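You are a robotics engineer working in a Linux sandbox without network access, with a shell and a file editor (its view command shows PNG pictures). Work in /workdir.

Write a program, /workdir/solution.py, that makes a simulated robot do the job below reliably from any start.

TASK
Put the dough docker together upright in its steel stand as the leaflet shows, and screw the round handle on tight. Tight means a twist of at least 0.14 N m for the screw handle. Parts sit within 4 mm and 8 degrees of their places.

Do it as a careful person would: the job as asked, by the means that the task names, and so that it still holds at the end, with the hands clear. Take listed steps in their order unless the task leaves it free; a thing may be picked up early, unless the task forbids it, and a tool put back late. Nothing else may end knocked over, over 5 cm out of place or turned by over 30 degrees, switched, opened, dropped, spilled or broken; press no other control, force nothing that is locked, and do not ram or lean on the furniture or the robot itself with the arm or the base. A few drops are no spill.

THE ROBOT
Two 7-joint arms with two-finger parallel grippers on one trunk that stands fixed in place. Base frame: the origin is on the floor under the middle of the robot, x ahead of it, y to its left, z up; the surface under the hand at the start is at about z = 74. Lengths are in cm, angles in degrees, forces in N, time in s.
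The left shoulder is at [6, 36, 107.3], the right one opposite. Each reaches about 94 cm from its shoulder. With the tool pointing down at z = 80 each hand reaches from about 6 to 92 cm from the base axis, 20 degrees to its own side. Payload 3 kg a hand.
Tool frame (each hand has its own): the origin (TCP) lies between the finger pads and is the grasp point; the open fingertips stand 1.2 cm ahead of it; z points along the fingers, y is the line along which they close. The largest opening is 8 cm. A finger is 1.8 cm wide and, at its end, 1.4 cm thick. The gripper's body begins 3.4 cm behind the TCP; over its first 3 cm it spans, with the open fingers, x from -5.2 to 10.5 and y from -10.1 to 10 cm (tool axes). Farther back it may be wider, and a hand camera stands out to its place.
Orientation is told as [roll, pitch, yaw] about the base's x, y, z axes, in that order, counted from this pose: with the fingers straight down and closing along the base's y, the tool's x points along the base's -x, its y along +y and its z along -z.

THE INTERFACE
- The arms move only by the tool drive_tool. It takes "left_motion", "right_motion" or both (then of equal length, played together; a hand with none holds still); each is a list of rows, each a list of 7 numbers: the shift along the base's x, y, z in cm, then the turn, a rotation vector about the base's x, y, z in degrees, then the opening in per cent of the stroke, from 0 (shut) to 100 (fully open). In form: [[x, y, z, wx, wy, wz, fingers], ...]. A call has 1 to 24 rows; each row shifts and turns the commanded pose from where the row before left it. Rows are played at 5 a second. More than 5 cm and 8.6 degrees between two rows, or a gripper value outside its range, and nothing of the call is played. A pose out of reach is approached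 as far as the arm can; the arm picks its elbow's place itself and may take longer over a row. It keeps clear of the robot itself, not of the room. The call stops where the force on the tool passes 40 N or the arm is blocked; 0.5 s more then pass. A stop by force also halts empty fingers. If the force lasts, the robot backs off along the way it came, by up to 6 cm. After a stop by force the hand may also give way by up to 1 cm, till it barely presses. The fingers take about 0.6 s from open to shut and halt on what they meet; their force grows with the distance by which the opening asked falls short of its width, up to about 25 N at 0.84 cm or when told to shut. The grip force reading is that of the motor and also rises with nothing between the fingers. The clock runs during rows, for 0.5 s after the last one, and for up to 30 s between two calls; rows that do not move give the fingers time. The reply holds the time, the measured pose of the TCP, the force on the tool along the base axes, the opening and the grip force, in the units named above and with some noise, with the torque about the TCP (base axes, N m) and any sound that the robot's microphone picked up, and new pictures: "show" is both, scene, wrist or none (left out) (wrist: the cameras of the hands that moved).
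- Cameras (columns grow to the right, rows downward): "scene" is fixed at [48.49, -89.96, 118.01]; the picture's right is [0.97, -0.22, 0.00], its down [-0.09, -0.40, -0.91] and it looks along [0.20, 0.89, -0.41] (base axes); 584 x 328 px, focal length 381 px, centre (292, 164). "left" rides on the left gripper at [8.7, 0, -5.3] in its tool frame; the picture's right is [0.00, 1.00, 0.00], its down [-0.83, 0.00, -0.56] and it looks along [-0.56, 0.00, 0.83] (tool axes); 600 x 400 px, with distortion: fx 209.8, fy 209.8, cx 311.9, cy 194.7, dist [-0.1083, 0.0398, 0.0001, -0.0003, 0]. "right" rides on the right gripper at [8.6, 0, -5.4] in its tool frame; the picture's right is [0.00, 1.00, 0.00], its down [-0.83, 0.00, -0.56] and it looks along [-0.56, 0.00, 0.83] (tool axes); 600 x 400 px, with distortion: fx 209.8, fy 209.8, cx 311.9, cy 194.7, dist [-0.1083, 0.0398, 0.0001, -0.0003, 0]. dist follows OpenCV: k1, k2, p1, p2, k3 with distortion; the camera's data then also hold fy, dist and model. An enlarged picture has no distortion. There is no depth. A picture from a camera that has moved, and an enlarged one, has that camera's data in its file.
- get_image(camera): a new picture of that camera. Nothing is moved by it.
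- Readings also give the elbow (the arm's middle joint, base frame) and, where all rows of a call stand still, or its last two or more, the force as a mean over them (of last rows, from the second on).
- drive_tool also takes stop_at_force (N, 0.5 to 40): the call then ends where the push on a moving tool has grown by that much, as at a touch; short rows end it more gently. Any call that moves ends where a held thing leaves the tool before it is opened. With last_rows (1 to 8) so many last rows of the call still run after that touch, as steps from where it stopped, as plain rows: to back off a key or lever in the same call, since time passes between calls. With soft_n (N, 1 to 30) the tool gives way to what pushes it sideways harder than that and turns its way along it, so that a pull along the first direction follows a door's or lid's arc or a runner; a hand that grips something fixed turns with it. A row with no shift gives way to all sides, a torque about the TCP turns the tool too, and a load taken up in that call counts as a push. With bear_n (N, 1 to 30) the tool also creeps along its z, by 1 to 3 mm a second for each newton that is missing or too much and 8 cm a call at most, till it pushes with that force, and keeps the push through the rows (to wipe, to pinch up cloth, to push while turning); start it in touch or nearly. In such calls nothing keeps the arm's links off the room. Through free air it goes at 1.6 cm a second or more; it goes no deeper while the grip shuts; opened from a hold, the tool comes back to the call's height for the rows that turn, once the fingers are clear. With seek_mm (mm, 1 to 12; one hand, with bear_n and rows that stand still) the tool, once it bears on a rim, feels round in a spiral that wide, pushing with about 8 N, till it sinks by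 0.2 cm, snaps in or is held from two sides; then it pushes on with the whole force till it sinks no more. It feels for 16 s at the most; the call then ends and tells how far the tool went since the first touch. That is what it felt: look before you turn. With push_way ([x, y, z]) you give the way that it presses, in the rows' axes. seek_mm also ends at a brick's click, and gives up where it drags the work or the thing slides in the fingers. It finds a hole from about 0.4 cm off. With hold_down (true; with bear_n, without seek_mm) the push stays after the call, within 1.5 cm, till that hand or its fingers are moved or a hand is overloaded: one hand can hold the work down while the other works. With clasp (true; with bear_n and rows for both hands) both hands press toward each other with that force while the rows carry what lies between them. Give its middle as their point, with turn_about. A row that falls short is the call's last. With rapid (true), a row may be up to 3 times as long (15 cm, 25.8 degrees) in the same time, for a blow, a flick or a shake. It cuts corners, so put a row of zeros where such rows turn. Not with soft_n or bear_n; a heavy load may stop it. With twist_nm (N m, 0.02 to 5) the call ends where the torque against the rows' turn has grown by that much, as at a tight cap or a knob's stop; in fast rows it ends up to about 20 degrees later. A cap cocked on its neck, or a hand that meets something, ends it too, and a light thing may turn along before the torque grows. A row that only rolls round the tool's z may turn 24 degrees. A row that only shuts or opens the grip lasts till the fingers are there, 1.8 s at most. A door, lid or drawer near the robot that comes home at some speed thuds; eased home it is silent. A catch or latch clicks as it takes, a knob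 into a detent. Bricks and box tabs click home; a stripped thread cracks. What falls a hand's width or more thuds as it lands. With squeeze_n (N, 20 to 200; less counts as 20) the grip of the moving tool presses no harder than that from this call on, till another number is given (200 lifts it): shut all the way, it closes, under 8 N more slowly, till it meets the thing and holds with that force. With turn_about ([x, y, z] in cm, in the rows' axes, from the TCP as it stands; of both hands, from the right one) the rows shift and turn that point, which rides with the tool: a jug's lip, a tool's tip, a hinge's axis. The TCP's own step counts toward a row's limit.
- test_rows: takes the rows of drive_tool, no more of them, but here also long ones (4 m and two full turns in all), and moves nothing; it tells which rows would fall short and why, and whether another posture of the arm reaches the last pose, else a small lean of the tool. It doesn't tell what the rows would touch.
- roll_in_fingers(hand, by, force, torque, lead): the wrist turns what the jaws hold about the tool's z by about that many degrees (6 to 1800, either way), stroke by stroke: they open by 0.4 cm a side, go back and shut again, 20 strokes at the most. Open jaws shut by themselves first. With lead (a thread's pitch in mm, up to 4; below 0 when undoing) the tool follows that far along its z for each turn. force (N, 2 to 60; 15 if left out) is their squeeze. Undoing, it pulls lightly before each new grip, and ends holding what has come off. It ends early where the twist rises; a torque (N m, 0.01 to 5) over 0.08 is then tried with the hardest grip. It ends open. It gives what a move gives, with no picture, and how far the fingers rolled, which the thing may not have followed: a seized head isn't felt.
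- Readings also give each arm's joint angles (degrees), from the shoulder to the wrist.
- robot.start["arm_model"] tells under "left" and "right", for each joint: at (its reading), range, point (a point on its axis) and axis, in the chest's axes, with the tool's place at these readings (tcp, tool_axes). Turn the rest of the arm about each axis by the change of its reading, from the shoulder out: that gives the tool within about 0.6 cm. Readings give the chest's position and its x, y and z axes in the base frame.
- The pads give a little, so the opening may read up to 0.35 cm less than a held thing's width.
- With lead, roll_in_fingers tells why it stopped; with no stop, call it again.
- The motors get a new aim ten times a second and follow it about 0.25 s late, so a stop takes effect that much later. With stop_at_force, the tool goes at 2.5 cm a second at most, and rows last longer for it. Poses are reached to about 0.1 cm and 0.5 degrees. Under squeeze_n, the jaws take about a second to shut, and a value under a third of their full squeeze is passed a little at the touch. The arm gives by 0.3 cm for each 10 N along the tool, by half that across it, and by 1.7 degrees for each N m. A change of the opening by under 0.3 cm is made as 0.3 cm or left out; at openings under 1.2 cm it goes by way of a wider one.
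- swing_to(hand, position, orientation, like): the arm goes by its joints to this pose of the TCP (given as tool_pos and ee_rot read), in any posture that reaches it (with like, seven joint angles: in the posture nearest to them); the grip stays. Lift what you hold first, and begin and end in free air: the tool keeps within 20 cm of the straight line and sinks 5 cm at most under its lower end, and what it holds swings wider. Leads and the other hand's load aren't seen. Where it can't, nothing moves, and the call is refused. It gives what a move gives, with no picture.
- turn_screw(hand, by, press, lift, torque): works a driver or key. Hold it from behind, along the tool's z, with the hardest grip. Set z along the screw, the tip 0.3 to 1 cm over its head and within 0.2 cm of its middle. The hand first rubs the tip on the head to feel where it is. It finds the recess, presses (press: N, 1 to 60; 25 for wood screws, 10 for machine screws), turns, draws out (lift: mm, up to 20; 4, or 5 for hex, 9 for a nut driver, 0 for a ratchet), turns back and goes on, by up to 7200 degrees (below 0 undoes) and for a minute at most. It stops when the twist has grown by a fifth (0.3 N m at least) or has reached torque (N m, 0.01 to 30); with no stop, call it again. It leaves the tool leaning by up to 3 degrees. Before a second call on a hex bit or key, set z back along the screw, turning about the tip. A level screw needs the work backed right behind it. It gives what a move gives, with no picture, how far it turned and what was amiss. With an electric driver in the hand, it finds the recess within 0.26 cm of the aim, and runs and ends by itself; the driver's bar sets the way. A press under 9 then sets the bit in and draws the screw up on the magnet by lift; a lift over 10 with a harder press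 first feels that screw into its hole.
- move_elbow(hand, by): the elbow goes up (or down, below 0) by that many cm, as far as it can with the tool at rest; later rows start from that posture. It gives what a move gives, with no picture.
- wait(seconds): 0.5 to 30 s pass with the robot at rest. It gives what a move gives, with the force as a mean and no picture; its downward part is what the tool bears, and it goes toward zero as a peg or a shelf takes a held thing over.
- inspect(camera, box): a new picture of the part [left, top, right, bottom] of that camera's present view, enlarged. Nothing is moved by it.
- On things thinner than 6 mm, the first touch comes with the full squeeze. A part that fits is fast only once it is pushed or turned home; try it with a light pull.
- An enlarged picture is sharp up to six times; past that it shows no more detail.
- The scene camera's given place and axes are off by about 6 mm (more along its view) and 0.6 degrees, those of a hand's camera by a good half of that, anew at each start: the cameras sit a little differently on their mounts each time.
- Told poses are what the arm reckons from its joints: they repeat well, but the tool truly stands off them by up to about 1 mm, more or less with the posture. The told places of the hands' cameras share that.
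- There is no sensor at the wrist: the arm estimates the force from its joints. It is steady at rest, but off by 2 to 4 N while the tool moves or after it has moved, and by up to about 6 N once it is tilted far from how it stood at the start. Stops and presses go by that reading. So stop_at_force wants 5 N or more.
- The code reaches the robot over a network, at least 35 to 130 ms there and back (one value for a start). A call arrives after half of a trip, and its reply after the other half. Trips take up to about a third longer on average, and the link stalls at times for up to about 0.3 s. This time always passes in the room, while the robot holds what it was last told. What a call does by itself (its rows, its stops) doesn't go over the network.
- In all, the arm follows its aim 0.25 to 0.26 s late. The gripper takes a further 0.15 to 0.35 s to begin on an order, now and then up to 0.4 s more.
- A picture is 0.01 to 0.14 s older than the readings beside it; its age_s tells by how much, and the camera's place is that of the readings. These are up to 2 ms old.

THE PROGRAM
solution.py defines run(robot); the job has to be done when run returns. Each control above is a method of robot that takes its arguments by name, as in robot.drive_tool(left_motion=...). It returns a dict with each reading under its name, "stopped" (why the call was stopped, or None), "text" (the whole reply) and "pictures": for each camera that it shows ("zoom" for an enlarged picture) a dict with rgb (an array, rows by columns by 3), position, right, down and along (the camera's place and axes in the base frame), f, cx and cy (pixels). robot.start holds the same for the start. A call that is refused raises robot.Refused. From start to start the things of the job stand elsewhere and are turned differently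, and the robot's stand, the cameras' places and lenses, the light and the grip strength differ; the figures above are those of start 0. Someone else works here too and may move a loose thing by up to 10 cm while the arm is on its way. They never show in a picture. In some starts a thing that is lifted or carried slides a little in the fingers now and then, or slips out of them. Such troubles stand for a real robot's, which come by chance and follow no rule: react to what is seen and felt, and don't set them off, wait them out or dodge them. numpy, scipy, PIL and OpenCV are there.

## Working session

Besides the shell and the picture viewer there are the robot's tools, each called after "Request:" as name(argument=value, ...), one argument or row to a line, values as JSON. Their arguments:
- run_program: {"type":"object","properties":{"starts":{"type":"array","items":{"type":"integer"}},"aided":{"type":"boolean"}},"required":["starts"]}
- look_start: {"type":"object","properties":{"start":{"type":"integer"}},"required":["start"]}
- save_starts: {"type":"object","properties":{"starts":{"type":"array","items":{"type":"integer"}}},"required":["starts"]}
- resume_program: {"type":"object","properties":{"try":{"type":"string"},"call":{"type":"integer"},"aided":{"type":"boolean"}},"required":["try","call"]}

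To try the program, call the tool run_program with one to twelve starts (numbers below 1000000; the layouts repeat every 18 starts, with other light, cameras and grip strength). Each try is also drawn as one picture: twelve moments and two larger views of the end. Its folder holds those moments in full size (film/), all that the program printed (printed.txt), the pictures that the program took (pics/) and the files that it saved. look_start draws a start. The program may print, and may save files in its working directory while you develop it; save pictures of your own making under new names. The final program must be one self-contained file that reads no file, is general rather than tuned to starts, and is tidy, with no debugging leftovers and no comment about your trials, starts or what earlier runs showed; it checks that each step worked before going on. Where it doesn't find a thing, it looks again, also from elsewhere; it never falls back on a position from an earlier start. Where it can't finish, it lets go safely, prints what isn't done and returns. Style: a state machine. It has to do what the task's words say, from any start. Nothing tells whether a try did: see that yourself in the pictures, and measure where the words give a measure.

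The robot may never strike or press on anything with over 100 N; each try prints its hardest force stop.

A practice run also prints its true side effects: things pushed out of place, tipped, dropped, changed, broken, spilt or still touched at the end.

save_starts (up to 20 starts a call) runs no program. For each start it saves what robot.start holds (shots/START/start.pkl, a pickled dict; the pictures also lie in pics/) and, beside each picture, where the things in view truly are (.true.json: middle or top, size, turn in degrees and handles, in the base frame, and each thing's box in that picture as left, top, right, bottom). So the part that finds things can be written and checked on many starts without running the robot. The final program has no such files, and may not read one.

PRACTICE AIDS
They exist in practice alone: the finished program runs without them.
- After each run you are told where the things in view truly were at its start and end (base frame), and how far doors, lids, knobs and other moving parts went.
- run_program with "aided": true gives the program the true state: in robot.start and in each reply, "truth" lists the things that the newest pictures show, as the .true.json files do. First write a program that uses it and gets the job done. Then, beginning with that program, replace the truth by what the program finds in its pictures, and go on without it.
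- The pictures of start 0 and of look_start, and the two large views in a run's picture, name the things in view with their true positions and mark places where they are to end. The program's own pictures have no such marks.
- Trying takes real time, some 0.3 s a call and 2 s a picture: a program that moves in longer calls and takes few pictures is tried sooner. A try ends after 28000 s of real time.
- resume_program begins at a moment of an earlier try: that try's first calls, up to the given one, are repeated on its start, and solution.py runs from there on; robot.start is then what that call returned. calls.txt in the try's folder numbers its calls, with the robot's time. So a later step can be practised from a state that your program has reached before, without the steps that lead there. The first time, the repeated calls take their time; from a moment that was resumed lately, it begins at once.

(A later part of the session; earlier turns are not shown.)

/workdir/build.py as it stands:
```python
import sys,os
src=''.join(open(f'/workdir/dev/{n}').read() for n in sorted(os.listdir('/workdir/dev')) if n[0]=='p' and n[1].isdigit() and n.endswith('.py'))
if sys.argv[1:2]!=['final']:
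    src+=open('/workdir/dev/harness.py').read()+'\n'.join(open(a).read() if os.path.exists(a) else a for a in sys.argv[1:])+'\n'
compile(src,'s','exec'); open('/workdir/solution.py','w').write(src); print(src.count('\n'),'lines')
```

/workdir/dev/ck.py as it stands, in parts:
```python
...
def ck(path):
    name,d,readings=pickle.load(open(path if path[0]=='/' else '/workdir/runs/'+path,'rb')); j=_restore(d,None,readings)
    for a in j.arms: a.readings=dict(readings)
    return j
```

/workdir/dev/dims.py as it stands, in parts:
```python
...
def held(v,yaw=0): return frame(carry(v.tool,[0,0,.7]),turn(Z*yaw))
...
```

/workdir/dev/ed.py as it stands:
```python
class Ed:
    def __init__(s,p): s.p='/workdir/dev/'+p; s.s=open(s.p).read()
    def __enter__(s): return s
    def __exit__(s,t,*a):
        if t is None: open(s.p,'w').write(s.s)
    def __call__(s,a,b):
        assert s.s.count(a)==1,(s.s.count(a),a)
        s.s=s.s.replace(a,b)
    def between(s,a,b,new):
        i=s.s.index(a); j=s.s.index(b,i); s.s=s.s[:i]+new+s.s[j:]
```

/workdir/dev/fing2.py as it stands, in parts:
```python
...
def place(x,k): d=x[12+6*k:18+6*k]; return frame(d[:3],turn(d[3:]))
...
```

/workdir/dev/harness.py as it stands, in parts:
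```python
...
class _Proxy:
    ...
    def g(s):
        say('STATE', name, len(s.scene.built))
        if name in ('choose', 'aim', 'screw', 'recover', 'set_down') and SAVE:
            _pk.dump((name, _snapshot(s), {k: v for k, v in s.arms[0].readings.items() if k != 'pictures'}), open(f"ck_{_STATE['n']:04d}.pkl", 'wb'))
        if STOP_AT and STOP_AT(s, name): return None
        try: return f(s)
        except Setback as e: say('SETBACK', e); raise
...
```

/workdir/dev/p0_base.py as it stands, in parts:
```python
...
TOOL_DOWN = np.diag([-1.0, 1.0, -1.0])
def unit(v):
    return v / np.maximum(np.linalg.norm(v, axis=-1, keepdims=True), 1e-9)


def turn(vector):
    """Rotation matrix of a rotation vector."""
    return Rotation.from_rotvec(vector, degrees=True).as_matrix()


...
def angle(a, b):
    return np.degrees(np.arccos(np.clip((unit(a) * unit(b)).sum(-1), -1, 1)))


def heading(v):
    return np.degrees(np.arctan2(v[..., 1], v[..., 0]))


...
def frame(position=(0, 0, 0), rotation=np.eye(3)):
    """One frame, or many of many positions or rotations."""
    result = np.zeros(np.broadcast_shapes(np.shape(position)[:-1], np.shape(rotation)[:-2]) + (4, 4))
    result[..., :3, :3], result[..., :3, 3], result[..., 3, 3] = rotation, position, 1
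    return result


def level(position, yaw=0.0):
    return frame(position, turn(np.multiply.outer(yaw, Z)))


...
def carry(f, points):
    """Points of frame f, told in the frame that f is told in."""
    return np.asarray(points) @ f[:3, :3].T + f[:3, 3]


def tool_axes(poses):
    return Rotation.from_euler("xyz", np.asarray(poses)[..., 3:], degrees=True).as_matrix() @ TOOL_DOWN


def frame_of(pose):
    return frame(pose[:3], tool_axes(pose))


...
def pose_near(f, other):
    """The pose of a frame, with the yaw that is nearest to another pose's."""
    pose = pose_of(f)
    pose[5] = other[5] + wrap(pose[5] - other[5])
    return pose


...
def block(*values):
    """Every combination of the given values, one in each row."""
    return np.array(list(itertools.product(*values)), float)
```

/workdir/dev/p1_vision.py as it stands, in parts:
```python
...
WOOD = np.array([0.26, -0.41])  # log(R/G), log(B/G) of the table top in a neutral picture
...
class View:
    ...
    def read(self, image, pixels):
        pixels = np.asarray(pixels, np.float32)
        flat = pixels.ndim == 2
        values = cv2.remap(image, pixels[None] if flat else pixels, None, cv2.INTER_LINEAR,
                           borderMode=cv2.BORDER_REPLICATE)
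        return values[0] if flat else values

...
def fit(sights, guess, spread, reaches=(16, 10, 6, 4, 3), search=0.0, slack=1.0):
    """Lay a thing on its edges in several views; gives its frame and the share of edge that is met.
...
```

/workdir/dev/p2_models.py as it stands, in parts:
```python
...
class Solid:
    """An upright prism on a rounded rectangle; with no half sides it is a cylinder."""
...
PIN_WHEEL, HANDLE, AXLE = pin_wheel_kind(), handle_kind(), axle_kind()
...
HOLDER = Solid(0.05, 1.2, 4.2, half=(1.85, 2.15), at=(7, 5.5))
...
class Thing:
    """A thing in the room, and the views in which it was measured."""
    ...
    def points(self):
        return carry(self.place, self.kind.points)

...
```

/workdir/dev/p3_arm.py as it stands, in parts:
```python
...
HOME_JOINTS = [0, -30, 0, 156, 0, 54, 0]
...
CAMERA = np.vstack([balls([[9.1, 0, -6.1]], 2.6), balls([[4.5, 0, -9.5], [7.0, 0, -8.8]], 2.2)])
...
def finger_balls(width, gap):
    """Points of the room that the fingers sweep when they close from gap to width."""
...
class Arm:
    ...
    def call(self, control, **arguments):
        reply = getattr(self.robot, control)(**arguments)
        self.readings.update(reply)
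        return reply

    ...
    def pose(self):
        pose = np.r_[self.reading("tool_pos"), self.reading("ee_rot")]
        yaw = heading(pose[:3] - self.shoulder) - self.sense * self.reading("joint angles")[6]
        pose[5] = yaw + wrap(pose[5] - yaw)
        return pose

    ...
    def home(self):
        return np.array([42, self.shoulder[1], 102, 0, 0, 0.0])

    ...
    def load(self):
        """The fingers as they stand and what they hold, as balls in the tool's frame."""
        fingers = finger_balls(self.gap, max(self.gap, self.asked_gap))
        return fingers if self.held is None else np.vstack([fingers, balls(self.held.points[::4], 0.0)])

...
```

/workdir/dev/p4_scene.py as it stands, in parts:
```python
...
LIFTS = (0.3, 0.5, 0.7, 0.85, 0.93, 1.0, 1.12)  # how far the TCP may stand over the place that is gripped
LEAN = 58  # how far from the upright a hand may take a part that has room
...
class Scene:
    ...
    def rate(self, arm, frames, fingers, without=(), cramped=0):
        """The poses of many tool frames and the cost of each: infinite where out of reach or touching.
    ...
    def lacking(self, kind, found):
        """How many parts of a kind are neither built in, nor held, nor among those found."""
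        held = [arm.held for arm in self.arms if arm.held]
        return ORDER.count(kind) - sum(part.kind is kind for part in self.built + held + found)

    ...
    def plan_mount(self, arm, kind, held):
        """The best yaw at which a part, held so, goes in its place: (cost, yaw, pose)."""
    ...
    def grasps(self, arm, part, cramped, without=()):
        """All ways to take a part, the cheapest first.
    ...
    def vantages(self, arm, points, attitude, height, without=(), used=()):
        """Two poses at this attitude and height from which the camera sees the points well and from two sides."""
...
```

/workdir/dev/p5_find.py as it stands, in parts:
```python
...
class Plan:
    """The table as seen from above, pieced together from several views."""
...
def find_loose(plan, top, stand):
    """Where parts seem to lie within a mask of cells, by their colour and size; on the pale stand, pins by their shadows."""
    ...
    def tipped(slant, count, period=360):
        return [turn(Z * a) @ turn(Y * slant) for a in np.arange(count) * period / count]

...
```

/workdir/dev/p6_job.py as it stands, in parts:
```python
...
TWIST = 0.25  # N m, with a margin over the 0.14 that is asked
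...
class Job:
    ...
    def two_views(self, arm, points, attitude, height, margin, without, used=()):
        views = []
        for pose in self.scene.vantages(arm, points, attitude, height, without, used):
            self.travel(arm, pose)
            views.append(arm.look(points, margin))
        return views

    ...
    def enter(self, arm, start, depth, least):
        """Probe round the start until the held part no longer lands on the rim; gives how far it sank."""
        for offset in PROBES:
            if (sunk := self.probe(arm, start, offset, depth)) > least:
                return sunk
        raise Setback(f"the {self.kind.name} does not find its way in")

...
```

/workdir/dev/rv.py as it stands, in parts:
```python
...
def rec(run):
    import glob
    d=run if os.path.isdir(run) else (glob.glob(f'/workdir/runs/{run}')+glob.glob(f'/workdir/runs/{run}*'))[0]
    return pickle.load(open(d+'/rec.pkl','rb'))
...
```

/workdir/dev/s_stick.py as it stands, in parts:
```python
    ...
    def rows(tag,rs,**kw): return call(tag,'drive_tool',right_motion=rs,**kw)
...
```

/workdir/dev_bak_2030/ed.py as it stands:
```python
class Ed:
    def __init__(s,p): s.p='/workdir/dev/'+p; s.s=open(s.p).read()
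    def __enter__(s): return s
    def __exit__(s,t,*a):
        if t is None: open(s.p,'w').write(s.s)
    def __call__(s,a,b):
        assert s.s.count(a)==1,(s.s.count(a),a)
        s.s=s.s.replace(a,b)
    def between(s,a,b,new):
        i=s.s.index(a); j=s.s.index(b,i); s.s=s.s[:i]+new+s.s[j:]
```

```bash
cd /workdir && for r in runs/028_start* runs/030_start* runs/027_start*; do echo $r; grep "mouth#\|STATE aim" $r/log.txt | awk '/STATE aim/{n=$5} /mouth#/{print n, $0}' | tail -n +2 | sed 's/\[[0-9]* t[0-9]*\]//; s/axis.*tilt/tilt/; s/yaw [-0-9.]*//' | awk '{$1=$1};1' | tail -3 | cut -c1-150; done
```

```text
runs/028_start70
8 mouth#60 [322, 325] [64.4 -8.41 94.72] tilt 0.6 score 0.59
9 mouth#64 [345, 348] [64.4 -8.43 94.65] tilt 0.4 score 0.50
10 mouth#68 [367, 370] [64.3 -8.27 94.56] tilt 0.8 score 0.63
runs/028_start71
8 mouth#50 [284, 286] [64.49 6.47 94.55] tilt 0.3 score 0.65
9 mouth#54 [305, 307] [64.51 6.51 94.62] tilt 0.4 score 0.58
10 mouth#60 [361, 364] [64.46 6.47 94.53] tilt 0.2 score 0.62
runs/028_start72
8 mouth#46 [290, 293] [69.47 -8.42 94.63] tilt 0.4 score 0.72
9 mouth#52 [343, 346] [69.49 -8.47 94.56] tilt 0.2 score 0.48
10 mouth#56 [363, 366] [69.55 -8.44 94.56] tilt 0.1 score 0.65
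runs/028_start73
8 mouth#54 [292, 294] [64.47 -3.48 94.68] tilt 0.8 score 0.57
9 mouth#58 [313, 316] [64.46 -3.39 94.65] tilt 0.7 score 0.48
10 mouth#62 [335, 337] [64.48 -3.4 94.63] tilt 0.8 score 0.64
runs/028_start74
5 mouth#47 [271, 274] [64.53 1.52 94.6 ] tilt 0.5 score 0.63
6 mouth#51 [292, 295] [64.48 1.52 94.61] tilt 0.3 score 0.65
7 mouth#55 [316, 318] [64.52 1.49 94.68] tilt 0.2 score 0.60
runs/028_start75
8 mouth#53 [358, 361] [69.54 -8.45 94.72] tilt 0.6 score 0.72
9 mouth#59 [414, 417] [69.46 -8.53 94.66] tilt 0.6 score 0.48
10 mouth#63 [440, 443] [69.56 -8.56 94.69] tilt 0.6 score 0.74
runs/028_start76
8 mouth#49 [268, 270] [64.56 -3.45 94.67] tilt 0.2 score 0.69
9 mouth#53 [290, 292] [64.47 -3.43 94.69] tilt 0.4 score 0.54
10 mouth#57 [311, 314] [64.38 -3.51 94.61] tilt 0.3 score 0.66
runs/028_start77
8 mouth#48 [271, 273] [64.51 -8.37 94.57] tilt 0.9 score 0.67
9 mouth#52 [292, 295] [64.43 -8.32 94.59] tilt 1.5 score 0.44
10 mouth#56 [315, 318] [64.41 -8.37 94.66] tilt 0.6 score 0.65
runs/028_start78
8 mouth#48 [285, 288] [69.47 -3.44 94.66] tilt 0.3 score 0.66
9 mouth#52 [310, 313] [69.41 -3.43 94.7 ] tilt 0.1 score 0.51
10 mouth#56 [333, 336] [69.29 -3.16 94.4 ] tilt 0.4 score 0.63
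runs/028_start79
8 mouth#54 [341, 344] [69.5 -3.5 94.81] tilt 0.5 score 0.48
9 mouth#58 [367, 370] [69.47 -3.51 94.68] tilt 0.8 score 0.37
10 mouth#62 [387, 390] [69.4 -3.45 94.55] tilt 0.6 score 0.57
runs/028_start80
8 mouth#47 [278, 281] [64.52 -8.48 94.55] tilt 0.5 score 0.61
9 mouth#51 [301, 303] [64.47 -8.59 94.63] tilt 0.7 score 0.65
10 mouth#55 [325, 328] [64.5 -8.56 94.56] tilt 0.5 score 0.63
runs/028_start81
8 mouth#50 [274, 277] [69.48 -3.46 94.68] tilt 0.3 score 0.72
9 mouth#54 [297, 300] [69.51 -3.52 94.71] tilt 0.6 score 0.52
10 mouth#58 [323, 326] [69.45 -3.55 94.68] tilt 0.9 score 0.52
runs/030_start82
4 mouth#34 [228, 231] [64.41 -8.35 94.61] tilt 0.1 score 0.63
5 mouth#38 [251, 254] [64.55 -8.4 94.56] tilt 0.5 score 0.68
6 mouth#45 [310, 312] [64.5 -8.43 94.62] tilt 0.3 score 0.67
runs/030_start83
4 mouth#42 [263, 265] [69.56 -3.53 94.63] tilt 0.2 score 0.68
5 mouth#46 [284, 286] [69.5 -3.4 94.57] tilt 0.3 score 0.64
6 mouth#50 [302, 304] [69.59 -3.51 94.61] tilt 0.3 score 0.72
runs/030_start84
5 mouth#49 [296, 298] [74.57 11.52 94.52] tilt 0.3 score 0.68
6 mouth#59 [407, 409] [74.56 11.51 94.58] tilt 0.1 score 0.66
7 mouth#63 [428, 431] [74.62 11.44 94.51] tilt 0.3 score 0.77
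runs/030_start85
8 mouth#56 [392, 395] [64.48 1.52 94.68] tilt 0.3 score 0.64
9 mouth#60 [417, 420] [64.5 1.53 94.66] tilt 0.6 score 0.59
10 mouth#64 [439, 442] [64.52 1.58 94.62] tilt 0.4 score 0.47
runs/030_start86
9 mouth#113 [987, 990] [69.56 -3.52 94.66] tilt 1.1 score 0.46
10 mouth#117 [1014, 1017] [69.61 -3.67 94.79] tilt 1.4 score 0.69
10 mouth#123 [1076, 1079] [69.61 -3.27 94.66] tilt 2.0 score 0.61
runs/030_start87
8 mouth#77 [493, 495] [64.46 -3.46 94.66] tilt 0.6 score 0.64
9 mouth#81 [515, 518] [64.53 -3.38 94.71] tilt 1.4 score 0.47
10 mouth#90 [595, 598] [64.5 -3.46 94.59] tilt 0.3 score 0.56
runs/030_start88
10 mouth#79 [562, 565] [63.68 -7.01 94.18] tilt 0.4 score 0.66
10 mouth#81 [622, 625] [64.45 -8.1 94.41] tilt 1.2 score 0.53
10 mouth#87 [649, 652] [64.6 -8.48 94.5 ] tilt 0.9 score 0.62
runs/030_start89
8 mouth#56 [401, 403] [64.44 6.51 94.69] tilt 0.2 score 0.65
9 mouth#60 [422, 424] [64.49 6.49 94.59] tilt 0.5 score 0.55
10 mouth#64 [441, 443] [64.51 6.38 94.75] tilt 1.3 score 0.61
runs/027_start19
runs/027_start27
runs/027_start31
0 mouth#25 [220, 223] [64.84 1.62 73.9 ] tilt 0.0 score 0.71
0 mouth#31 [305, 308] [64.78 1.63 73.91] tilt 0.0 score 0.69
0 mouth#33 [354, 357] [64.77 1.63 73.9 ] tilt 0.0 score 0.68
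runs/027_start32
runs/027_start33
runs/027_start34
0 mouth#47 [377, 379] [64.59 -8.49 73.96] tilt 0.0 score 0.68
runs/027_start35
```

```bash
cd /workdir && export OMP_NUM_THREADS=1 OPENBLAS_NUM_THREADS=1 && python3 dev/rv.py 030_start88 2 0.9 f79 f81 f87 && cat > dev/t25.py <<'EOF'
import sys; sys.argv=sys.argv[:1]
exec(open('/workdir/dev/rv.py').read())
import glob
for run in sorted(glob.glob('/workdir/runs/028_*')+glob.glob('/workdir/runs/030_*')):
    try: R=rec(run)
    except Exception: continue
    for k,f in enumerate(R['fits']):
        if f[0]!='tip': continue
        last=(k,f)
        eyes=[R['views'][i]['camera'][:3,3] for i in f[1]]; t=f[2][:3,3]
        sep=angle(eyes[0]-t,eyes[1]-t)
        if sep<38 or k==max(j for j,g in enumerate(R['fits']) if g[0]=='tip'):
            print(run[-11:],k,np.round(t,2),f'sep {sep:.0f} ranges',[round(float(np.linalg.norm(e-t)),1) for e in eyes],'elev',[round(90-float(angle(e-t,Z))) for e in eyes])
    del R
EOF
python3 dev/t25.py
```

```text
028_start70 68 [64.3  -8.27 94.56] sep 37 ranges [19.7, 20.0] elev [18, 18]
028_start71 60 [64.46  6.47 94.53] sep 50 ranges [10.2, 10.2] elev [33, 33]
028_start72 56 [69.55 -8.44 94.56] sep 55 ranges [13.8, 13.5] elev [22, 23]
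028_start73 62 [64.48 -3.4  94.63] sep 54 ranges [18.0, 18.0] elev [54, 54]
028_start75 63 [69.56 -8.56 94.69] sep 54 ranges [9.3, 9.5] elev [36, 35]
028_start76 57 [64.38 -3.51 94.61] sep 48 ranges [10.7, 10.3] elev [29, 31]
028_start77 56 [64.41 -8.37 94.66] sep 50 ranges [10.3, 9.9] elev [33, 34]
028_start78 56 [69.29 -3.16 94.4 ] sep 0 ranges [21.2, 21.2] elev [16, 16]
028_start79 62 [69.4  -3.45 94.55] sep 57 ranges [18.6, 18.7] elev [19, 18]
028_start80 55 [64.5  -8.56 94.56] sep 49 ranges [10.4, 10.5] elev [31, 31]
028_start81 58 [69.45 -3.55 94.68] sep 56 ranges [16.4, 18.1] elev [65, 55]
030_start82 45 [64.5  -8.43 94.62] sep 59 ranges [7.8, 8.0] elev [53, 51]
030_start83 50 [69.59 -3.51 94.61] sep 53 ranges [14.0, 11.7] elev [42, 53]
030_start84 63 [74.62 11.44 94.51] sep 51 ranges [11.7, 12.2] elev [35, 33]
030_start85 64 [64.52  1.58 94.62] sep 58 ranges [18.9, 18.9] elev [18, 18]
030_start86 123 [69.61 -3.27 94.66] sep 48 ranges [18.2, 20.4] elev [65, 53]
030_start87 90 [64.5  -3.46 94.59] sep 64 ranges [10.4, 10.5] elev [32, 32]
030_start88 79 [63.68 -7.01 94.18] sep 0 ranges [21.6, 21.6] elev [16, 16]
030_start88 81 [64.45 -8.1  94.41] sep 19 ranges [19.7, 19.6] elev [17, 17]
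030_start88 87 [64.6  -8.48 94.5 ] sep 65 ranges [10.5, 10.1] elev [32, 33]
030_start89 64 [64.51  6.38 94.75] sep 51 ranges [20.9, 17.8] elev [43, 54]
```

View /tmp/m.png

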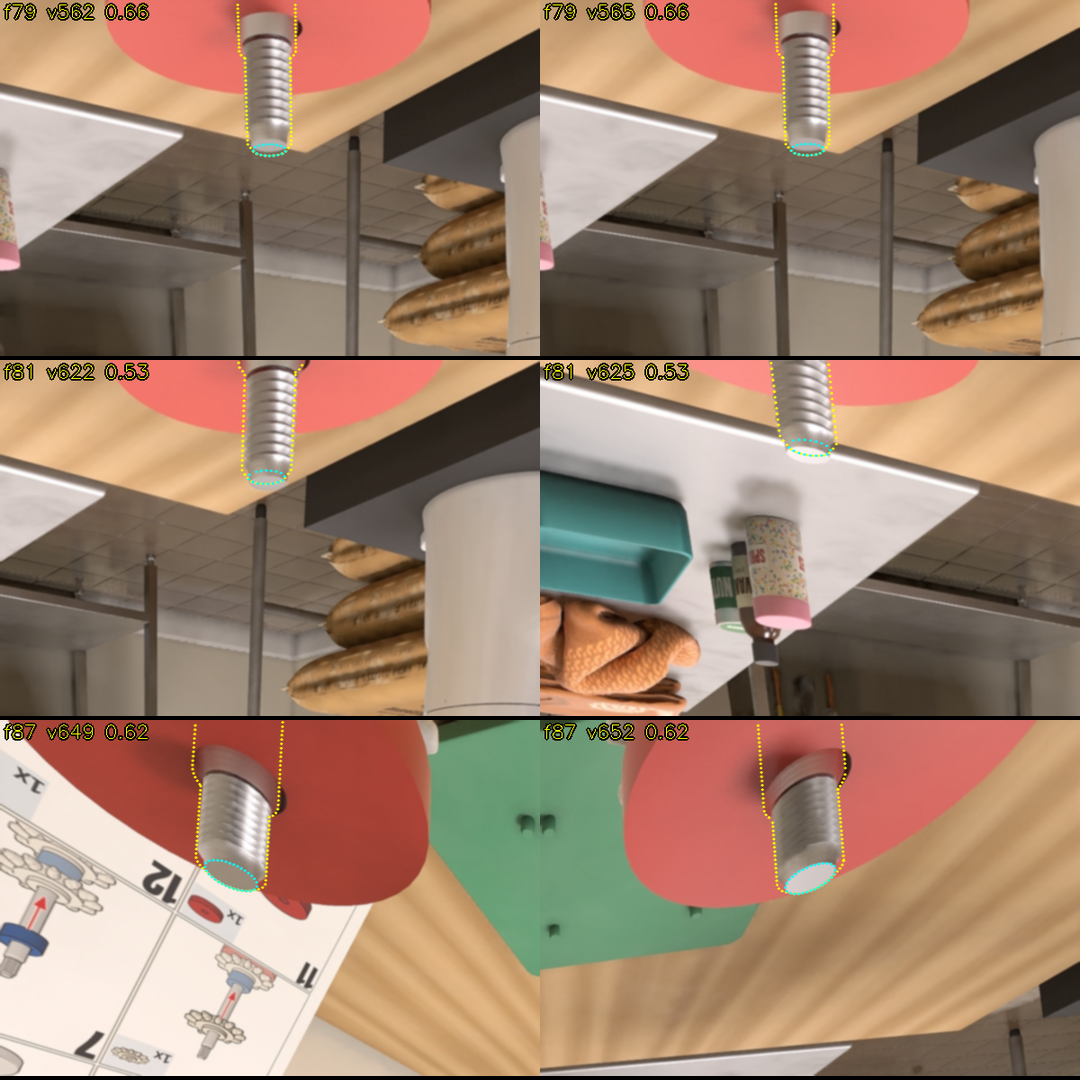

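```bash
cd /workdir && export OMP_NUM_THREADS=1 OPENBLAS_NUM_THREADS=1 && python3 - <<'EOF'
exec(open('/workdir/dev/ed.py').read())
with Ed('p6_job.py') as e:
    e('''        hanging = np.vstack([arm.load(), CAMERA])
        hang = (hanging[:, 3] - hanging[:, :3] @ tool_axes(planned)[2]).max()
        views = self.two_views(arm, marks, planned[3:], marks[:, 2].max() + hang + 3, 1.6, [target])
''','''        looking, hanging = leaning_less(planned, LOOK_LEAN), np.vstack([arm.load(), CAMERA])
        hang = (hanging[:, 3] - hanging[:, :3] @ tool_axes(looking)[2]).max()
        views = self.two_views(arm, marks, looking[3:], marks[:, 2].max() + hang + 3, 1.6, [target])
''')
    e('''SURVEYS = [''','''LOOK_LEAN = 52  # a hand that leans more can't see what is under it from two sides
SURVEYS = [''')
    e('''            if self.enter(arm, start, above, on_tip + 0.28) > on_tip + 0.9:
''','''            if on_tip > above - 0.3 or self.enter(arm, start, above, on_tip + 0.28) > on_tip + 0.9:
''')
with Ed('p0_base.py') as e:
    e('''def trace(poses):''','''def leaning_less(pose, most):
    """The pose, turned toward the upright until the fingers lean by no more than most."""
    axes = tool_axes(pose)
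    righting = unit(np.cross(axes[:, 2], -Z)) * max(angle(axes[:, 2], -Z) - most, 0)
    return pose_near(frame(pose[:3], turn(righting) @ axes), pose)


def trace(poses):''')
EOF
cat dev/ck.py; ls runs/030_start88/ck_05* runs/028_start78/ck_03* runs/028_start70/ck_03* runs/028_start79/ck_03*; grep -n "STATE aim 10" runs/0{28,30}_*/log.txt | cut -c1-80
```

```text
exec(open('/workdir/dev/rv.py').read().split("if __name__")[0])
_KINDS=list(KINDS.values())
_h=open('/workdir/dev/harness.py').read()
exec(_h[_h.index('def _restore'):_h.index('def _wrap_state')].replace("j.retry = getattr(j, j.retry)","j.retry = None; j.scene.__dict__.setdefault('newest',None)"))
def ck(path):
    name,d,readings=pickle.load(open(path if path[0]=='/' else '/workdir/runs/'+path,'rb')); j=_restore(d,None,readings)
    for a in j.arms: a.readings=dict(readings)
    return j
runs/028_start70/ck_0311.pkl
runs/028_start70/ck_0320.pkl
runs/028_start70/ck_0335.pkl
runs/028_start70/ck_0343.pkl
runs/028_start70/ck_0357.pkl
runs/028_start70/ck_0365.pkl
runs/028_start78/ck_0300.pkl
runs/028_start78/ck_0308.pkl
runs/028_start78/ck_0325.pkl
runs/028_start78/ck_0331.pkl
runs/028_start78/ck_0366.pkl
runs/028_start78/ck_0392.pkl
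runs/028_start79/ck_0312.pkl
runs/028_start79/ck_0318.pkl
runs/028_start79/ck_0332.pkl
runs/028_start79/ck_0339.pkl
runs/028_start79/ck_0356.pkl
runs/028_start79/ck_0365.pkl
runs/028_start79/ck_0379.pkl
runs/028_start79/ck_0385.pkl
runs/030_start88/ck_0504.pkl
runs/030_start88/ck_0510.pkl
runs/030_start88/ck_0536.pkl
runs/030_start88/ck_0543.pkl
runs/030_start88/ck_0554.pkl
runs/030_start88/ck_0560.pkl
runs/028_start70/log.txt:199:[365 t517] STATE aim 10
runs/028_start71/log.txt:183:[358 t444] STATE aim 10
runs/028_start72/log.txt:183:[361 t483] STATE aim 10
runs/028_start73/log.txt:176:[333 t455] STATE aim 10
runs/028_start75/log.txt:224:[438 t613] STATE aim 10
runs/028_start76/log.txt:157:[309 t386] STATE aim 10
runs/028_start77/log.txt:153:[312 t382] STATE aim 10
runs/028_start78/log.txt:170:[331 t415] STATE aim 10
runs/028_start79/log.txt:199:[385 t505] STATE aim 10
runs/028_start80/log.txt:161:[322 t430] STATE aim 10
runs/028_start81/log.txt:160:[320 t418] STATE aim 10
runs/030_start85/log.txt:233:[437 t579] STATE aim 10 mem 263
runs/030_start86/log.txt:514:[1012 t1225] STATE aim 10 mem 283
runs/030_start86/log.txt:545:[1074 t1323] STATE aim 10 mem 370
runs/030_start87/log.txt:288:[538 t694] STATE aim 10 mem 251
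runs/030_start87/log.txt:305:[574 t744] STATE aim 10 mem 252
runs/030_start87/log.txt:316:[593 t778] STATE aim 10 mem 252
runs/030_start88/log.txt:281:[560 t744] STATE aim 10 mem 249
runs/030_start88/log.txt:304:[620 t804] STATE aim 10 mem 249
runs/030_start88/log.txt:321:[647 t839] STATE aim 10 mem 249
runs/030_start89/log.txt:219:[440 t528] STATE aim 10 mem 242
```

```bash
cd /workdir && export OMP_NUM_THREADS=1 OPENBLAS_NUM_THREADS=1 && cat dev/tl.py | head -20; cat > dev/t26.py <<'EOF'
import sys; sys.argv=sys.argv[:1]
exec(open('/workdir/dev/ck.py').read())
import glob,re
for log in sorted(glob.glob('/workdir/runs/028_*/log.txt')+glob.glob('/workdir/runs/030_*/log.txt')):
    for m in re.finditer(r'\[(\d+) t\d+\] STATE aim 10',open(log).read()):
        p=os.path.dirname(log)+f'/ck_{int(m[1]):04d}.pkl'
        if not os.path.exists(p): continue
        j=ck(p); arm,scene=j.arm,j.scene; kind=arm.held.kind
        if kind is not HANDLE: continue
        cost,yaw,planned=scene.plan_mount(arm,kind,arm.held.place)
        if np.isinf(cost): continue
        target=scene.built[0]; marks=carry(target.place,AXLE.solids[0].points[::4]); out=[]
        for most in (90,52):
            looking,hanging=leaning_less(planned,most),np.vstack([arm.load(),CAMERA])
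            hang=(hanging[:,3]-hanging[:,:3]@tool_axes(looking)[2]).max()
            v=scene.vantages(arm,marks,looking[3:],marks[:,2].max()+hang+3,[target])
            eyes=[(frame_of(q)@arm.mount)[:3,3]-marks.mean(0) for q in v]
            out.append(f"{np.round(looking[3:])} sep {angle(*eyes):.0f} range {np.linalg.norm(eyes,axis=1).round()}" if v else 'NONE')
        print(p[-24:],f'tau {angle(-Z,arm.held.place[:3,2]):.0f}',' | '.join(out))
EOF
python3 dev/t26.py
```

```text
import pickle,sys,os,json,time
from PIL import Image
_src=''.join(open(f'/workdir/dev/{n}').read() for n in sorted(os.listdir('/workdir/dev')) if n[0]=='p' and n[1].isdigit() and n.endswith('.py'))
exec(compile(_src,'sol','exec'),globals())
np.set_printoptions(precision=3,suppress=True,linewidth=170)
def load(run): return pickle.load(open(f'/workdir/runs/{run}/log.pkl','rb'))
def draw(view,items,gamma=0.8):
    im=np.clip((np.exp(view.logs())-6)/255,0,1)**gamma*255; im=np.ascontiguousarray(im.astype(np.uint8))
    for shape,place in items:
        p,n,c=shape.edges(place,view,300)
        for u,cc in zip(view.project(carry(place,p)),c): cv2.circle(im,tuple(np.round(u*8).astype(int)),7,(255,255,0) if cc else (0,255,255),-1,cv2.LINE_AA,3)
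    return im
def sheet(ims,cols=3,sc=1.0,name='/tmp/m.png'):
    w,h=int(600*sc),int(400*sc); M=Image.new('RGB',(cols*w,((len(ims)+cols-1)//cols)*h))
    for k,im in enumerate(ims):
        im=Image.fromarray(im); M.paste(im.resize((int(im.width*sc),int(im.height*sc)),Image.LANCZOS),((k%cols)*w,(k//cols)*h))
    M.save(name)
def toolf(e,h=None):
    h=h or e['cam']; return frame_of(np.r_[e['state'][h+'_tool_pos'],e['state'][h+'_ee_rot']])
def corr_from(run):
/028_start70/ck_0365.pkl tau 80 [  0. -80. 115.] sep 38 range [20. 20.] | [  0. -52. 115.] sep 51 range [14. 11.]
/028_start71/ck_0358.pkl tau 50 [  1. -50.  87.] sep 48 range [11. 11.] | [  1. -50.  87.] sep 48 range [11. 11.]
/028_start72/ck_0361.pkl tau 60 [ -1. -60.  96.] sep 53 range [14. 14.] | [ -0. -52.  96.] sep 51 range [14. 11.]
/028_start73/ck_0333.pkl tau 80 [ -0.  80. 119.] sep 52 range [18. 18.] | [ -0.  52. 119.] sep 52 range [20. 20.]
/028_start75/ck_0438.pkl tau 50 [  0. -50. -92.] sep 48 range [11. 11.] | [  0. -50. -92.] sep 48 range [11. 11.]
/028_start76/ck_0309.pkl tau 50 [  0. -50.  79.] sep 48 range [10. 10.] | [  0. -50.  79.] sep 48 range [10. 10.]
/028_start77/ck_0312.pkl tau 50 [  0. -50.  73.] sep 48 range [10. 10.] | [  0. -50.  73.] sep 48 range [10. 10.]
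/028_start78/ck_0331.pkl tau 80 [ -0. -80. 116.] sep 0 range [20. 20.] | [ -0. -52. 115.] sep 51 range [14. 11.]
/028_start79/ck_0385.pkl tau 70 [  1. -70. 100.] sep 56 range [19. 19.] | [  0. -52. 100.] sep 51 range [14. 11.]
/028_start80/ck_0322.pkl tau 50 [  0. -50.  90.] sep 48 range [11. 11.] | [  0. -50.  90.] sep 48 range [11. 11.]
/028_start81/ck_0320.pkl tau 70 [  1.  70. -73.] sep 55 range [16. 18.] | [  1.  52. -74.] sep 52 range [19. 19.]
/030_start85/ck_0437.pkl tau 70 [ -1. -70. 114.] sep 56 range [19. 19.] | [ -0. -52. 114.] sep 51 range [14. 11.]
/030_start86/ck_1012.pkl tau 80 [  0.  80. -68.] sep 39 range [26. 23.] | [  0.  52. -68.] sep 52 range [24. 24.]
/030_start86/ck_1074.pkl tau 65 [   0.   65. -142.] sep 45 range [19. 21.] | [   0.   52. -142.] sep 52 range [22. 22.]
/030_start87/ck_0538.pkl tau 80 [ -1.  80. 111.] sep 51 range [16. 17.] | [ -0.  52. 112.] sep 59 range [17. 19.]
/030_start87/ck_0593.pkl tau 50 [  0. -50. -95.] sep 63 range [11. 11.] | [  0. -50. -95.] sep 63 range [11. 11.]
/030_start88/ck_0560.pkl tau 80 [  1. -80. 123.] sep 0 range [20. 20.] | [  0. -52. 124.] sep 51 range [14. 11.]
/030_start88/ck_0620.pkl tau 79 [ -3. -79. 127.] sep 19 range [20. 20.] | [ -1. -52. 125.] sep 51 range [11. 14.]
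/030_start88/ck_0647.pkl tau 50 [  0. -50.  77.] sep 63 range [11. 11.] | [  0. -50.  77.] sep 63 range [11. 11.]
/030_start89/ck_0440.pkl tau 60 [ -0.  60. -60.] sep 49 range [21. 19.] | [ -0.  52. -60.] sep 52 range [19. 19.]
```

```bash
cd /workdir && export OMP_NUM_THREADS=1 OPENBLAS_NUM_THREADS=1 && python3 build.py final && awk '{l=length($0); if(l>120) c++; if(l>130) d++; if(l>m) m=l} END{print c,d,m}' solution.py && python3 - <<'EOF'
import ast,re,collections
src=open('/workdir/solution.py').read()
t=ast.parse(src)
names=collections.Counter(re.findall(r'[A-Za-z_]\w*',src))
for n in ast.walk(t):
    if isinstance(n,(ast.FunctionDef,ast.ClassDef)) and names[n.name]<2: print('unused def',n.name)
    if isinstance(n,ast.Name) and isinstance(n.ctx,ast.Store) and names[n.id]<2: print('unused name',n.id,n.lineno)
    if isinstance(n,ast.Attribute) and isinstance(n.ctx,ast.Store) and names[n.attr]<2: print('unused attr',n.attr)
    if isinstance(n,ast.FunctionDef):
        used={m.id for m in ast.walk(n) if isinstance(m,ast.Name) and isinstance(m.ctx,ast.Load)}
        for a in n.args.args:
            if a.arg not in used and a.arg!='self': print('unused arg',n.name,a.arg)
        for m in ast.walk(n):
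            if isinstance(m,ast.Name) and isinstance(m.ctx,ast.Store) and m.id not in used and m.id!='_': print('unused local',n.name,m.id)
EOF
awk 'length($0)>120{print FILENAME":"FNR": "length($0)}' dev/p*.py | tr '\n' ' '; python3 -m pyflakes solution.py 2>&1 | head
```

```text
1769 lines
21 2 132
dev/p1_vision.py:64: 121 dev/p1_vision.py:65: 121 dev/p1_vision.py:70: 125 dev/p2_models.py:34: 123 dev/p2_models.py:83: 129 dev/p3_arm.py:213: 123 dev/p4_scene.py:104: 121 dev/p4_scene.py:114: 130 dev/p4_scene.py:224: 130 dev/p4_scene.py:264: 132 dev/p4_scene.py:269: 128 dev/p4_scene.py:304: 131 dev/p4_scene.py:305: 130 dev/p4_scene.py:330: 126 dev/p4_scene.py:351: 128 dev/p5_find.py:109: 125 dev/p5_find.py:120: 123 dev/p5_find.py:135: 123 dev/p5_find.py:177: 121 dev/p6_job.py:8: 123 dev/p6_job.py:127: 121 
python3.13: No module named pyflakes
```

```bash
cd /workdir && export OMP_NUM_THREADS=1 OPENBLAS_NUM_THREADS=1 && python3 - <<'EOF'
exec(open('/workdir/dev/ed.py').read())
with Ed('p1_vision.py') as e:
    e('''        red, blue, light = r - g + WOOD[0] - self.tone[0], b - g + WOOD[1] - self.tone[1], (r + g + b) / 3 - self.tone[2]
        grey = [soft(blue - 0.6 * red + 0.38, 0.1), soft(red + 0.2, 0.1), soft(0.13 - blue, 0.08), soft(0.3 - red, 0.08)]
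''','''        red, blue = r - g + WOOD[0] - self.tone[0], b - g + WOOD[1] - self.tone[1]
        light = (r + g + b) / 3 - self.tone[2]
        grey = [soft(blue - 0.6 * red + 0.38, 0.1), soft(0.13 - blue, 0.08),
                soft(red + 0.2, 0.1), soft(0.3 - red, 0.08)]
''')
    e('''            "wood": lambda: [soft(red - 0.1, 0.08), soft(0.55 - red, 0.1), soft(-0.25 - blue, 0.08), soft(light + 0.8, 0.2)],
''','''            "wood": lambda: [soft(red - 0.1, 0.08), soft(0.55 - red, 0.1),
                             soft(-0.25 - blue, 0.08), soft(light + 0.8, 0.2)],
''')
    e('''WOOD = np.array([0.26, -0.41])  # log(R/G), log(B/G) of the table top in a neutral picture


def soft(value, width):
''','''WOOD = (0.26, -0.41, 4.85)  # log(R/G), log(B/G) and log brightness of the table top in a neutral picture


def soft(value, width):
    """A step from 0 to 1 that is spread over width to either side of zero."""
''')
    e('tone=(*WOOD, 4.85)','tone=WOOD')
    e('''  # the wood's two colour ratios and its log brightness in this camera''','''  # how the wood looks to this camera''')
with Ed('p3_arm.py') as e:
    e('self.tone = (*WOOD, 4.85)','self.tone = WOOD')
    e('''            self.call("swing_to", hand=self.side, position=self.home[:3].tolist(), orientation=[0, 0, 0], like=HOME_JOINTS)
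''','''            self.call("swing_to", hand=self.side, position=self.home[:3].tolist(), orientation=[0, 0, 0],
                      like=HOME_JOINTS)
''')
with Ed('p2_models.py') as e:
    e('''    def __init__(self, name, solids, shape, width=0.0, grips=(0.0,), azimuths=np.arange(0, 360, 7.5), period=15, span=0.0):
''','''    def __init__(self, name, solids, shape, width=0.0, grips=(0.0,), azimuths=np.arange(0, 360, 7.5), period=15,
                 span=0.0):
''')
    e('''    grip = np.vstack([Solid(radius, z, -12.6, half=(0.6, 0.89)).points for radius, z in ((0.23, lowest + 0.25), (0.02, lowest))])
''','''    grip = np.vstack([Solid(radius, z, -12.6, half=(0.6, 0.89)).points
                      for radius, z in ((0.23, lowest + 0.25), (0.02, lowest))])
''')
    e('''    """A thing in the room, and the views in which it was measured."""

    def __init__(self, kind, place):
        self.kind, self.place, self.views = kind, place, []
''','''    """A thing in the room, the views in which it was measured, and how well it fitted them."""

    def __init__(self, kind, place, score=0.0):
        self.kind, self.place, self.score, self.views = kind, place, score, []
''')
with Ed('p4_scene.py') as e:
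    e('''        axles = [Thing(AXLE, self.boards[0].place @ frame((*HOLDER.at, HOLDER.low - AXLE.low)))] * self.lacking(AXLE, [])
''','''        in_holder = self.boards[0].place @ frame((*HOLDER.at, HOLDER.low - AXLE.low))
        axles = [Thing(AXLE, in_holder)] * self.lacking(AXLE, [])
''')
    e('''            seen = axles + find_loose(Plan(views, screens + [body for part in kept for body in part.bodies]), top > 2, self.stand)
''','''            screens += [body for part in kept for body in part.bodies]
            seen = axles + find_loose(Plan(views, screens), top > 2, self.stand)
''')
    e('''            onward = np.min([self.rate(other, again, finger_balls(kind.width, kind.width + 1))[1] for other in self.arms], axis=0)
''','''            fingers = finger_balls(kind.width, kind.width + 1)
            onward = np.min([self.rate(other, again, fingers)[1] for other in self.arms], axis=0)
''')
    e('''        way, grip, lift, slide = block(np.flatnonzero((lean < LEAN + 9 * bool(cramped)) & (roll < 24)), kind.grips, LIFTS, slides).T
''','''        allowed = np.flatnonzero((lean < LEAN + 9 * bool(cramped)) & (roll < 24))
        way, grip, lift, slide = block(allowed, kind.grips, LIFTS, slides).T
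''')
    e('''        overhang = np.maximum(across + kind.span * np.abs(np.cos(slant)) - 0.9, ahead + kind.span * np.abs(np.sin(slant)) - 1.1)
''','''        overhang = np.maximum(across + kind.span * np.abs(np.cos(slant)) - 0.9,
                              ahead + kind.span * np.abs(np.sin(slant)) - 1.1)
''')
    e('''        axes = np.array([turn(Z * heading(way)) @ turn(Y * fore) @ turn(X * side) @ turn(Z * spin) @ TOOL_DOWN for fore, side, spin
                         in block(range(-55, 26, 10), range(-60, 61, 12), np.add.outer((0, 90, 180, 270), (-20, 0, 20)).ravel())])
''','''        spins = np.add.outer((0, 90, 180, 270), (-20, 0, 20)).ravel()
        axes = np.array([turn(Z * heading(way)) @ turn(Y * fore) @ turn(X * side) @ turn(Z * spin) @ TOOL_DOWN
                         for fore, side, spin in block(range(-55, 26, 10), range(-60, 61, 12), spins)])
''')
    e('''            after = min((grasp.cost for arm in self.arms for grasp in self.grasps(arm, moved, 0, [part])[:1]), default=np.inf)
''','''            after = min((grasp.cost for arm in self.arms for grasp in self.grasps(arm, moved, 0, [part])[:1]),
                        default=np.inf)
''')
    e('''        rays = marks[:, None] + unit(eyes[:, None] - marks)[:, :, None] * (0.8 + (lengths - 5) * np.linspace(0, 1, 36)[:, None])
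''','''        steps = 0.8 + (lengths - 5) * np.linspace(0, 1, 36)[:, None]
        rays = marks[:, None] + unit(eyes[:, None] - marks)[:, :, None] * steps
''')
with Ed('p5_find.py') as e:
    e('''    best, most = None, 0.3
    for guess in guesses:
        thing = Thing(kind, guess)
        shown''','''    found = []
    for guess in guesses:
        shown''')
    e('''        thing.place, score = fit(sights, guess, [1.5, 1.5, 0.01, 0.05, 0.05, 3], reaches=(10, 8, 5, 4, 3), search=1.2)
        thing.score = score
        if score > most:
            best, most = thing, score
    return best
''','''        place, score = fit(sights, guess, [1.5, 1.5, 0.01, 0.05, 0.05, 3], reaches=(10, 8, 5, 4, 3), search=1.2)
        found.append(Thing(kind, place, score))
    return max((thing for thing in found if thing.score > 0.3), key=lambda thing: thing.score, default=None)
''')
    e('''    """Where parts seem to lie within a mask of cells, by their colour and size; on the pale stand, pins by their shadows."""
''','''    """Where parts seem to lie in a mask of cells, by colour and size; on the pale stand, pins by their shadows."""
''')
    e('''    return [Thing(kind, frame(spot, turn(Y * 90 * (kind is AXLE))) @ frame(-kind.mark)) for kind, image in likeness.items()
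''','''    return [Thing(kind, frame(spot, turn(Y * 90 * (kind is AXLE))) @ frame(-kind.mark))
            for kind, image in likeness.items()
''')
    e('''        return flat + [on_two_pins @ turn(Z * 15) for on_two_pins in tipped(45, 10) + tipped(67, 12) + tipped(90, 12, 180)]
''','''        on_two_pins = tipped(45, 10) + tipped(67, 12) + tipped(90, 12, 180)
        return flat + [lean @ turn(Z * 15) for lean in on_two_pins]
''')
    e('''    guesses = [frame(Z * up) @ square @ level(Z * slide, a) for a, slide, up in block((0, 90), (0, -0.6, 0.6), (0, 0.5))]
''','''    guesses = [frame(Z * up) @ square @ level(Z * slide, a)
               for a, slide, up in block((0, 90), (0, -0.6, 0.6), (0, 0.5))]
''')
with Ed('p6_job.py') as e:
    e('''PROBES = [(0, 0), (0.16, 0), (-0.16, 0), (0.08, 0.14), (-0.08, -0.14), (-0.08, 0.14), (0.08, -0.14), (0.32, 0), (-0.32, 0)]
''','''PROBES = [(0, 0), (0.16, 0), (-0.16, 0), (0.08, 0.14), (-0.08, -0.14), (-0.08, 0.14), (0.08, -0.14),
          (0.32, 0), (-0.32, 0)]
''')
    e('''                arm.call("drive_tool", **{f"{arm.side}_motion": [[0] * 7] * 3}, bear_n=5, seek_mm=3, push_way=[0, 0, -1])
''','''                arm.play([[0] * 7] * 3, bear_n=5, seek_mm=3, push_way=[0, 0, -1])
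''')
    e('''        arm.call("drive_tool", **{f"{arm.side}_motion": [[0, 0, 0, 0, 0, -15, 0]] * 6}, bear_n=5, twist_nm=TWIST)
''','''        arm.play([[0, 0, 0, 0, 0, -15, 0]] * 6, bear_n=5, twist_nm=TWIST)
''')
with Ed('p3_arm.py') as e:
    e('''    def drive(self, *route, step=4.5, **guard):
''','''    def play(self, rows, **options):
        return self.call("drive_tool", **{f"{self.side}_motion": rows}, **options)

    def drive(self, *route, step=4.5, **guard):
''')
    e('''            if self.call("drive_tool", **{f"{self.side}_motion": rows[first:first + 24].tolist()}, **guard)["stopped"]:
''','''            if self.play(rows[first:first + 24].tolist(), **guard)["stopped"]:
''')
EOF
python3 build.py final; awk 'length($0)>120{print FILENAME":"FNR": "length($0)}' dev/p*.py; grep -n "WOOD" dev/p*.py | cut -c1-140
```

```text
1788 lines
dev/p1_vision.py:3:WOOD = (0.26, -0.41, 4.85)  # log(R/G), log(B/G) and log brightness of the table top in a neutral picture
dev/p1_vision.py:14:    def __init__(self, picture, tone=WOOD):
dev/p1_vision.py:65:        red, blue = r - g + WOOD[0] - self.tone[0], b - g + WOOD[1] - self.tone[1]
dev/p3_arm.py:75:        self.tone = WOOD
```

```bash
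cd /workdir && export OMP_NUM_THREADS=1 OPENBLAS_NUM_THREADS=1 && python3 build.py && rm -f runs/02[0-7]_*/ck_0*.pkl; df -h . | tail -1
```

```text
1970 lines
/dev/vda        252G   25G   57G  31% /
```

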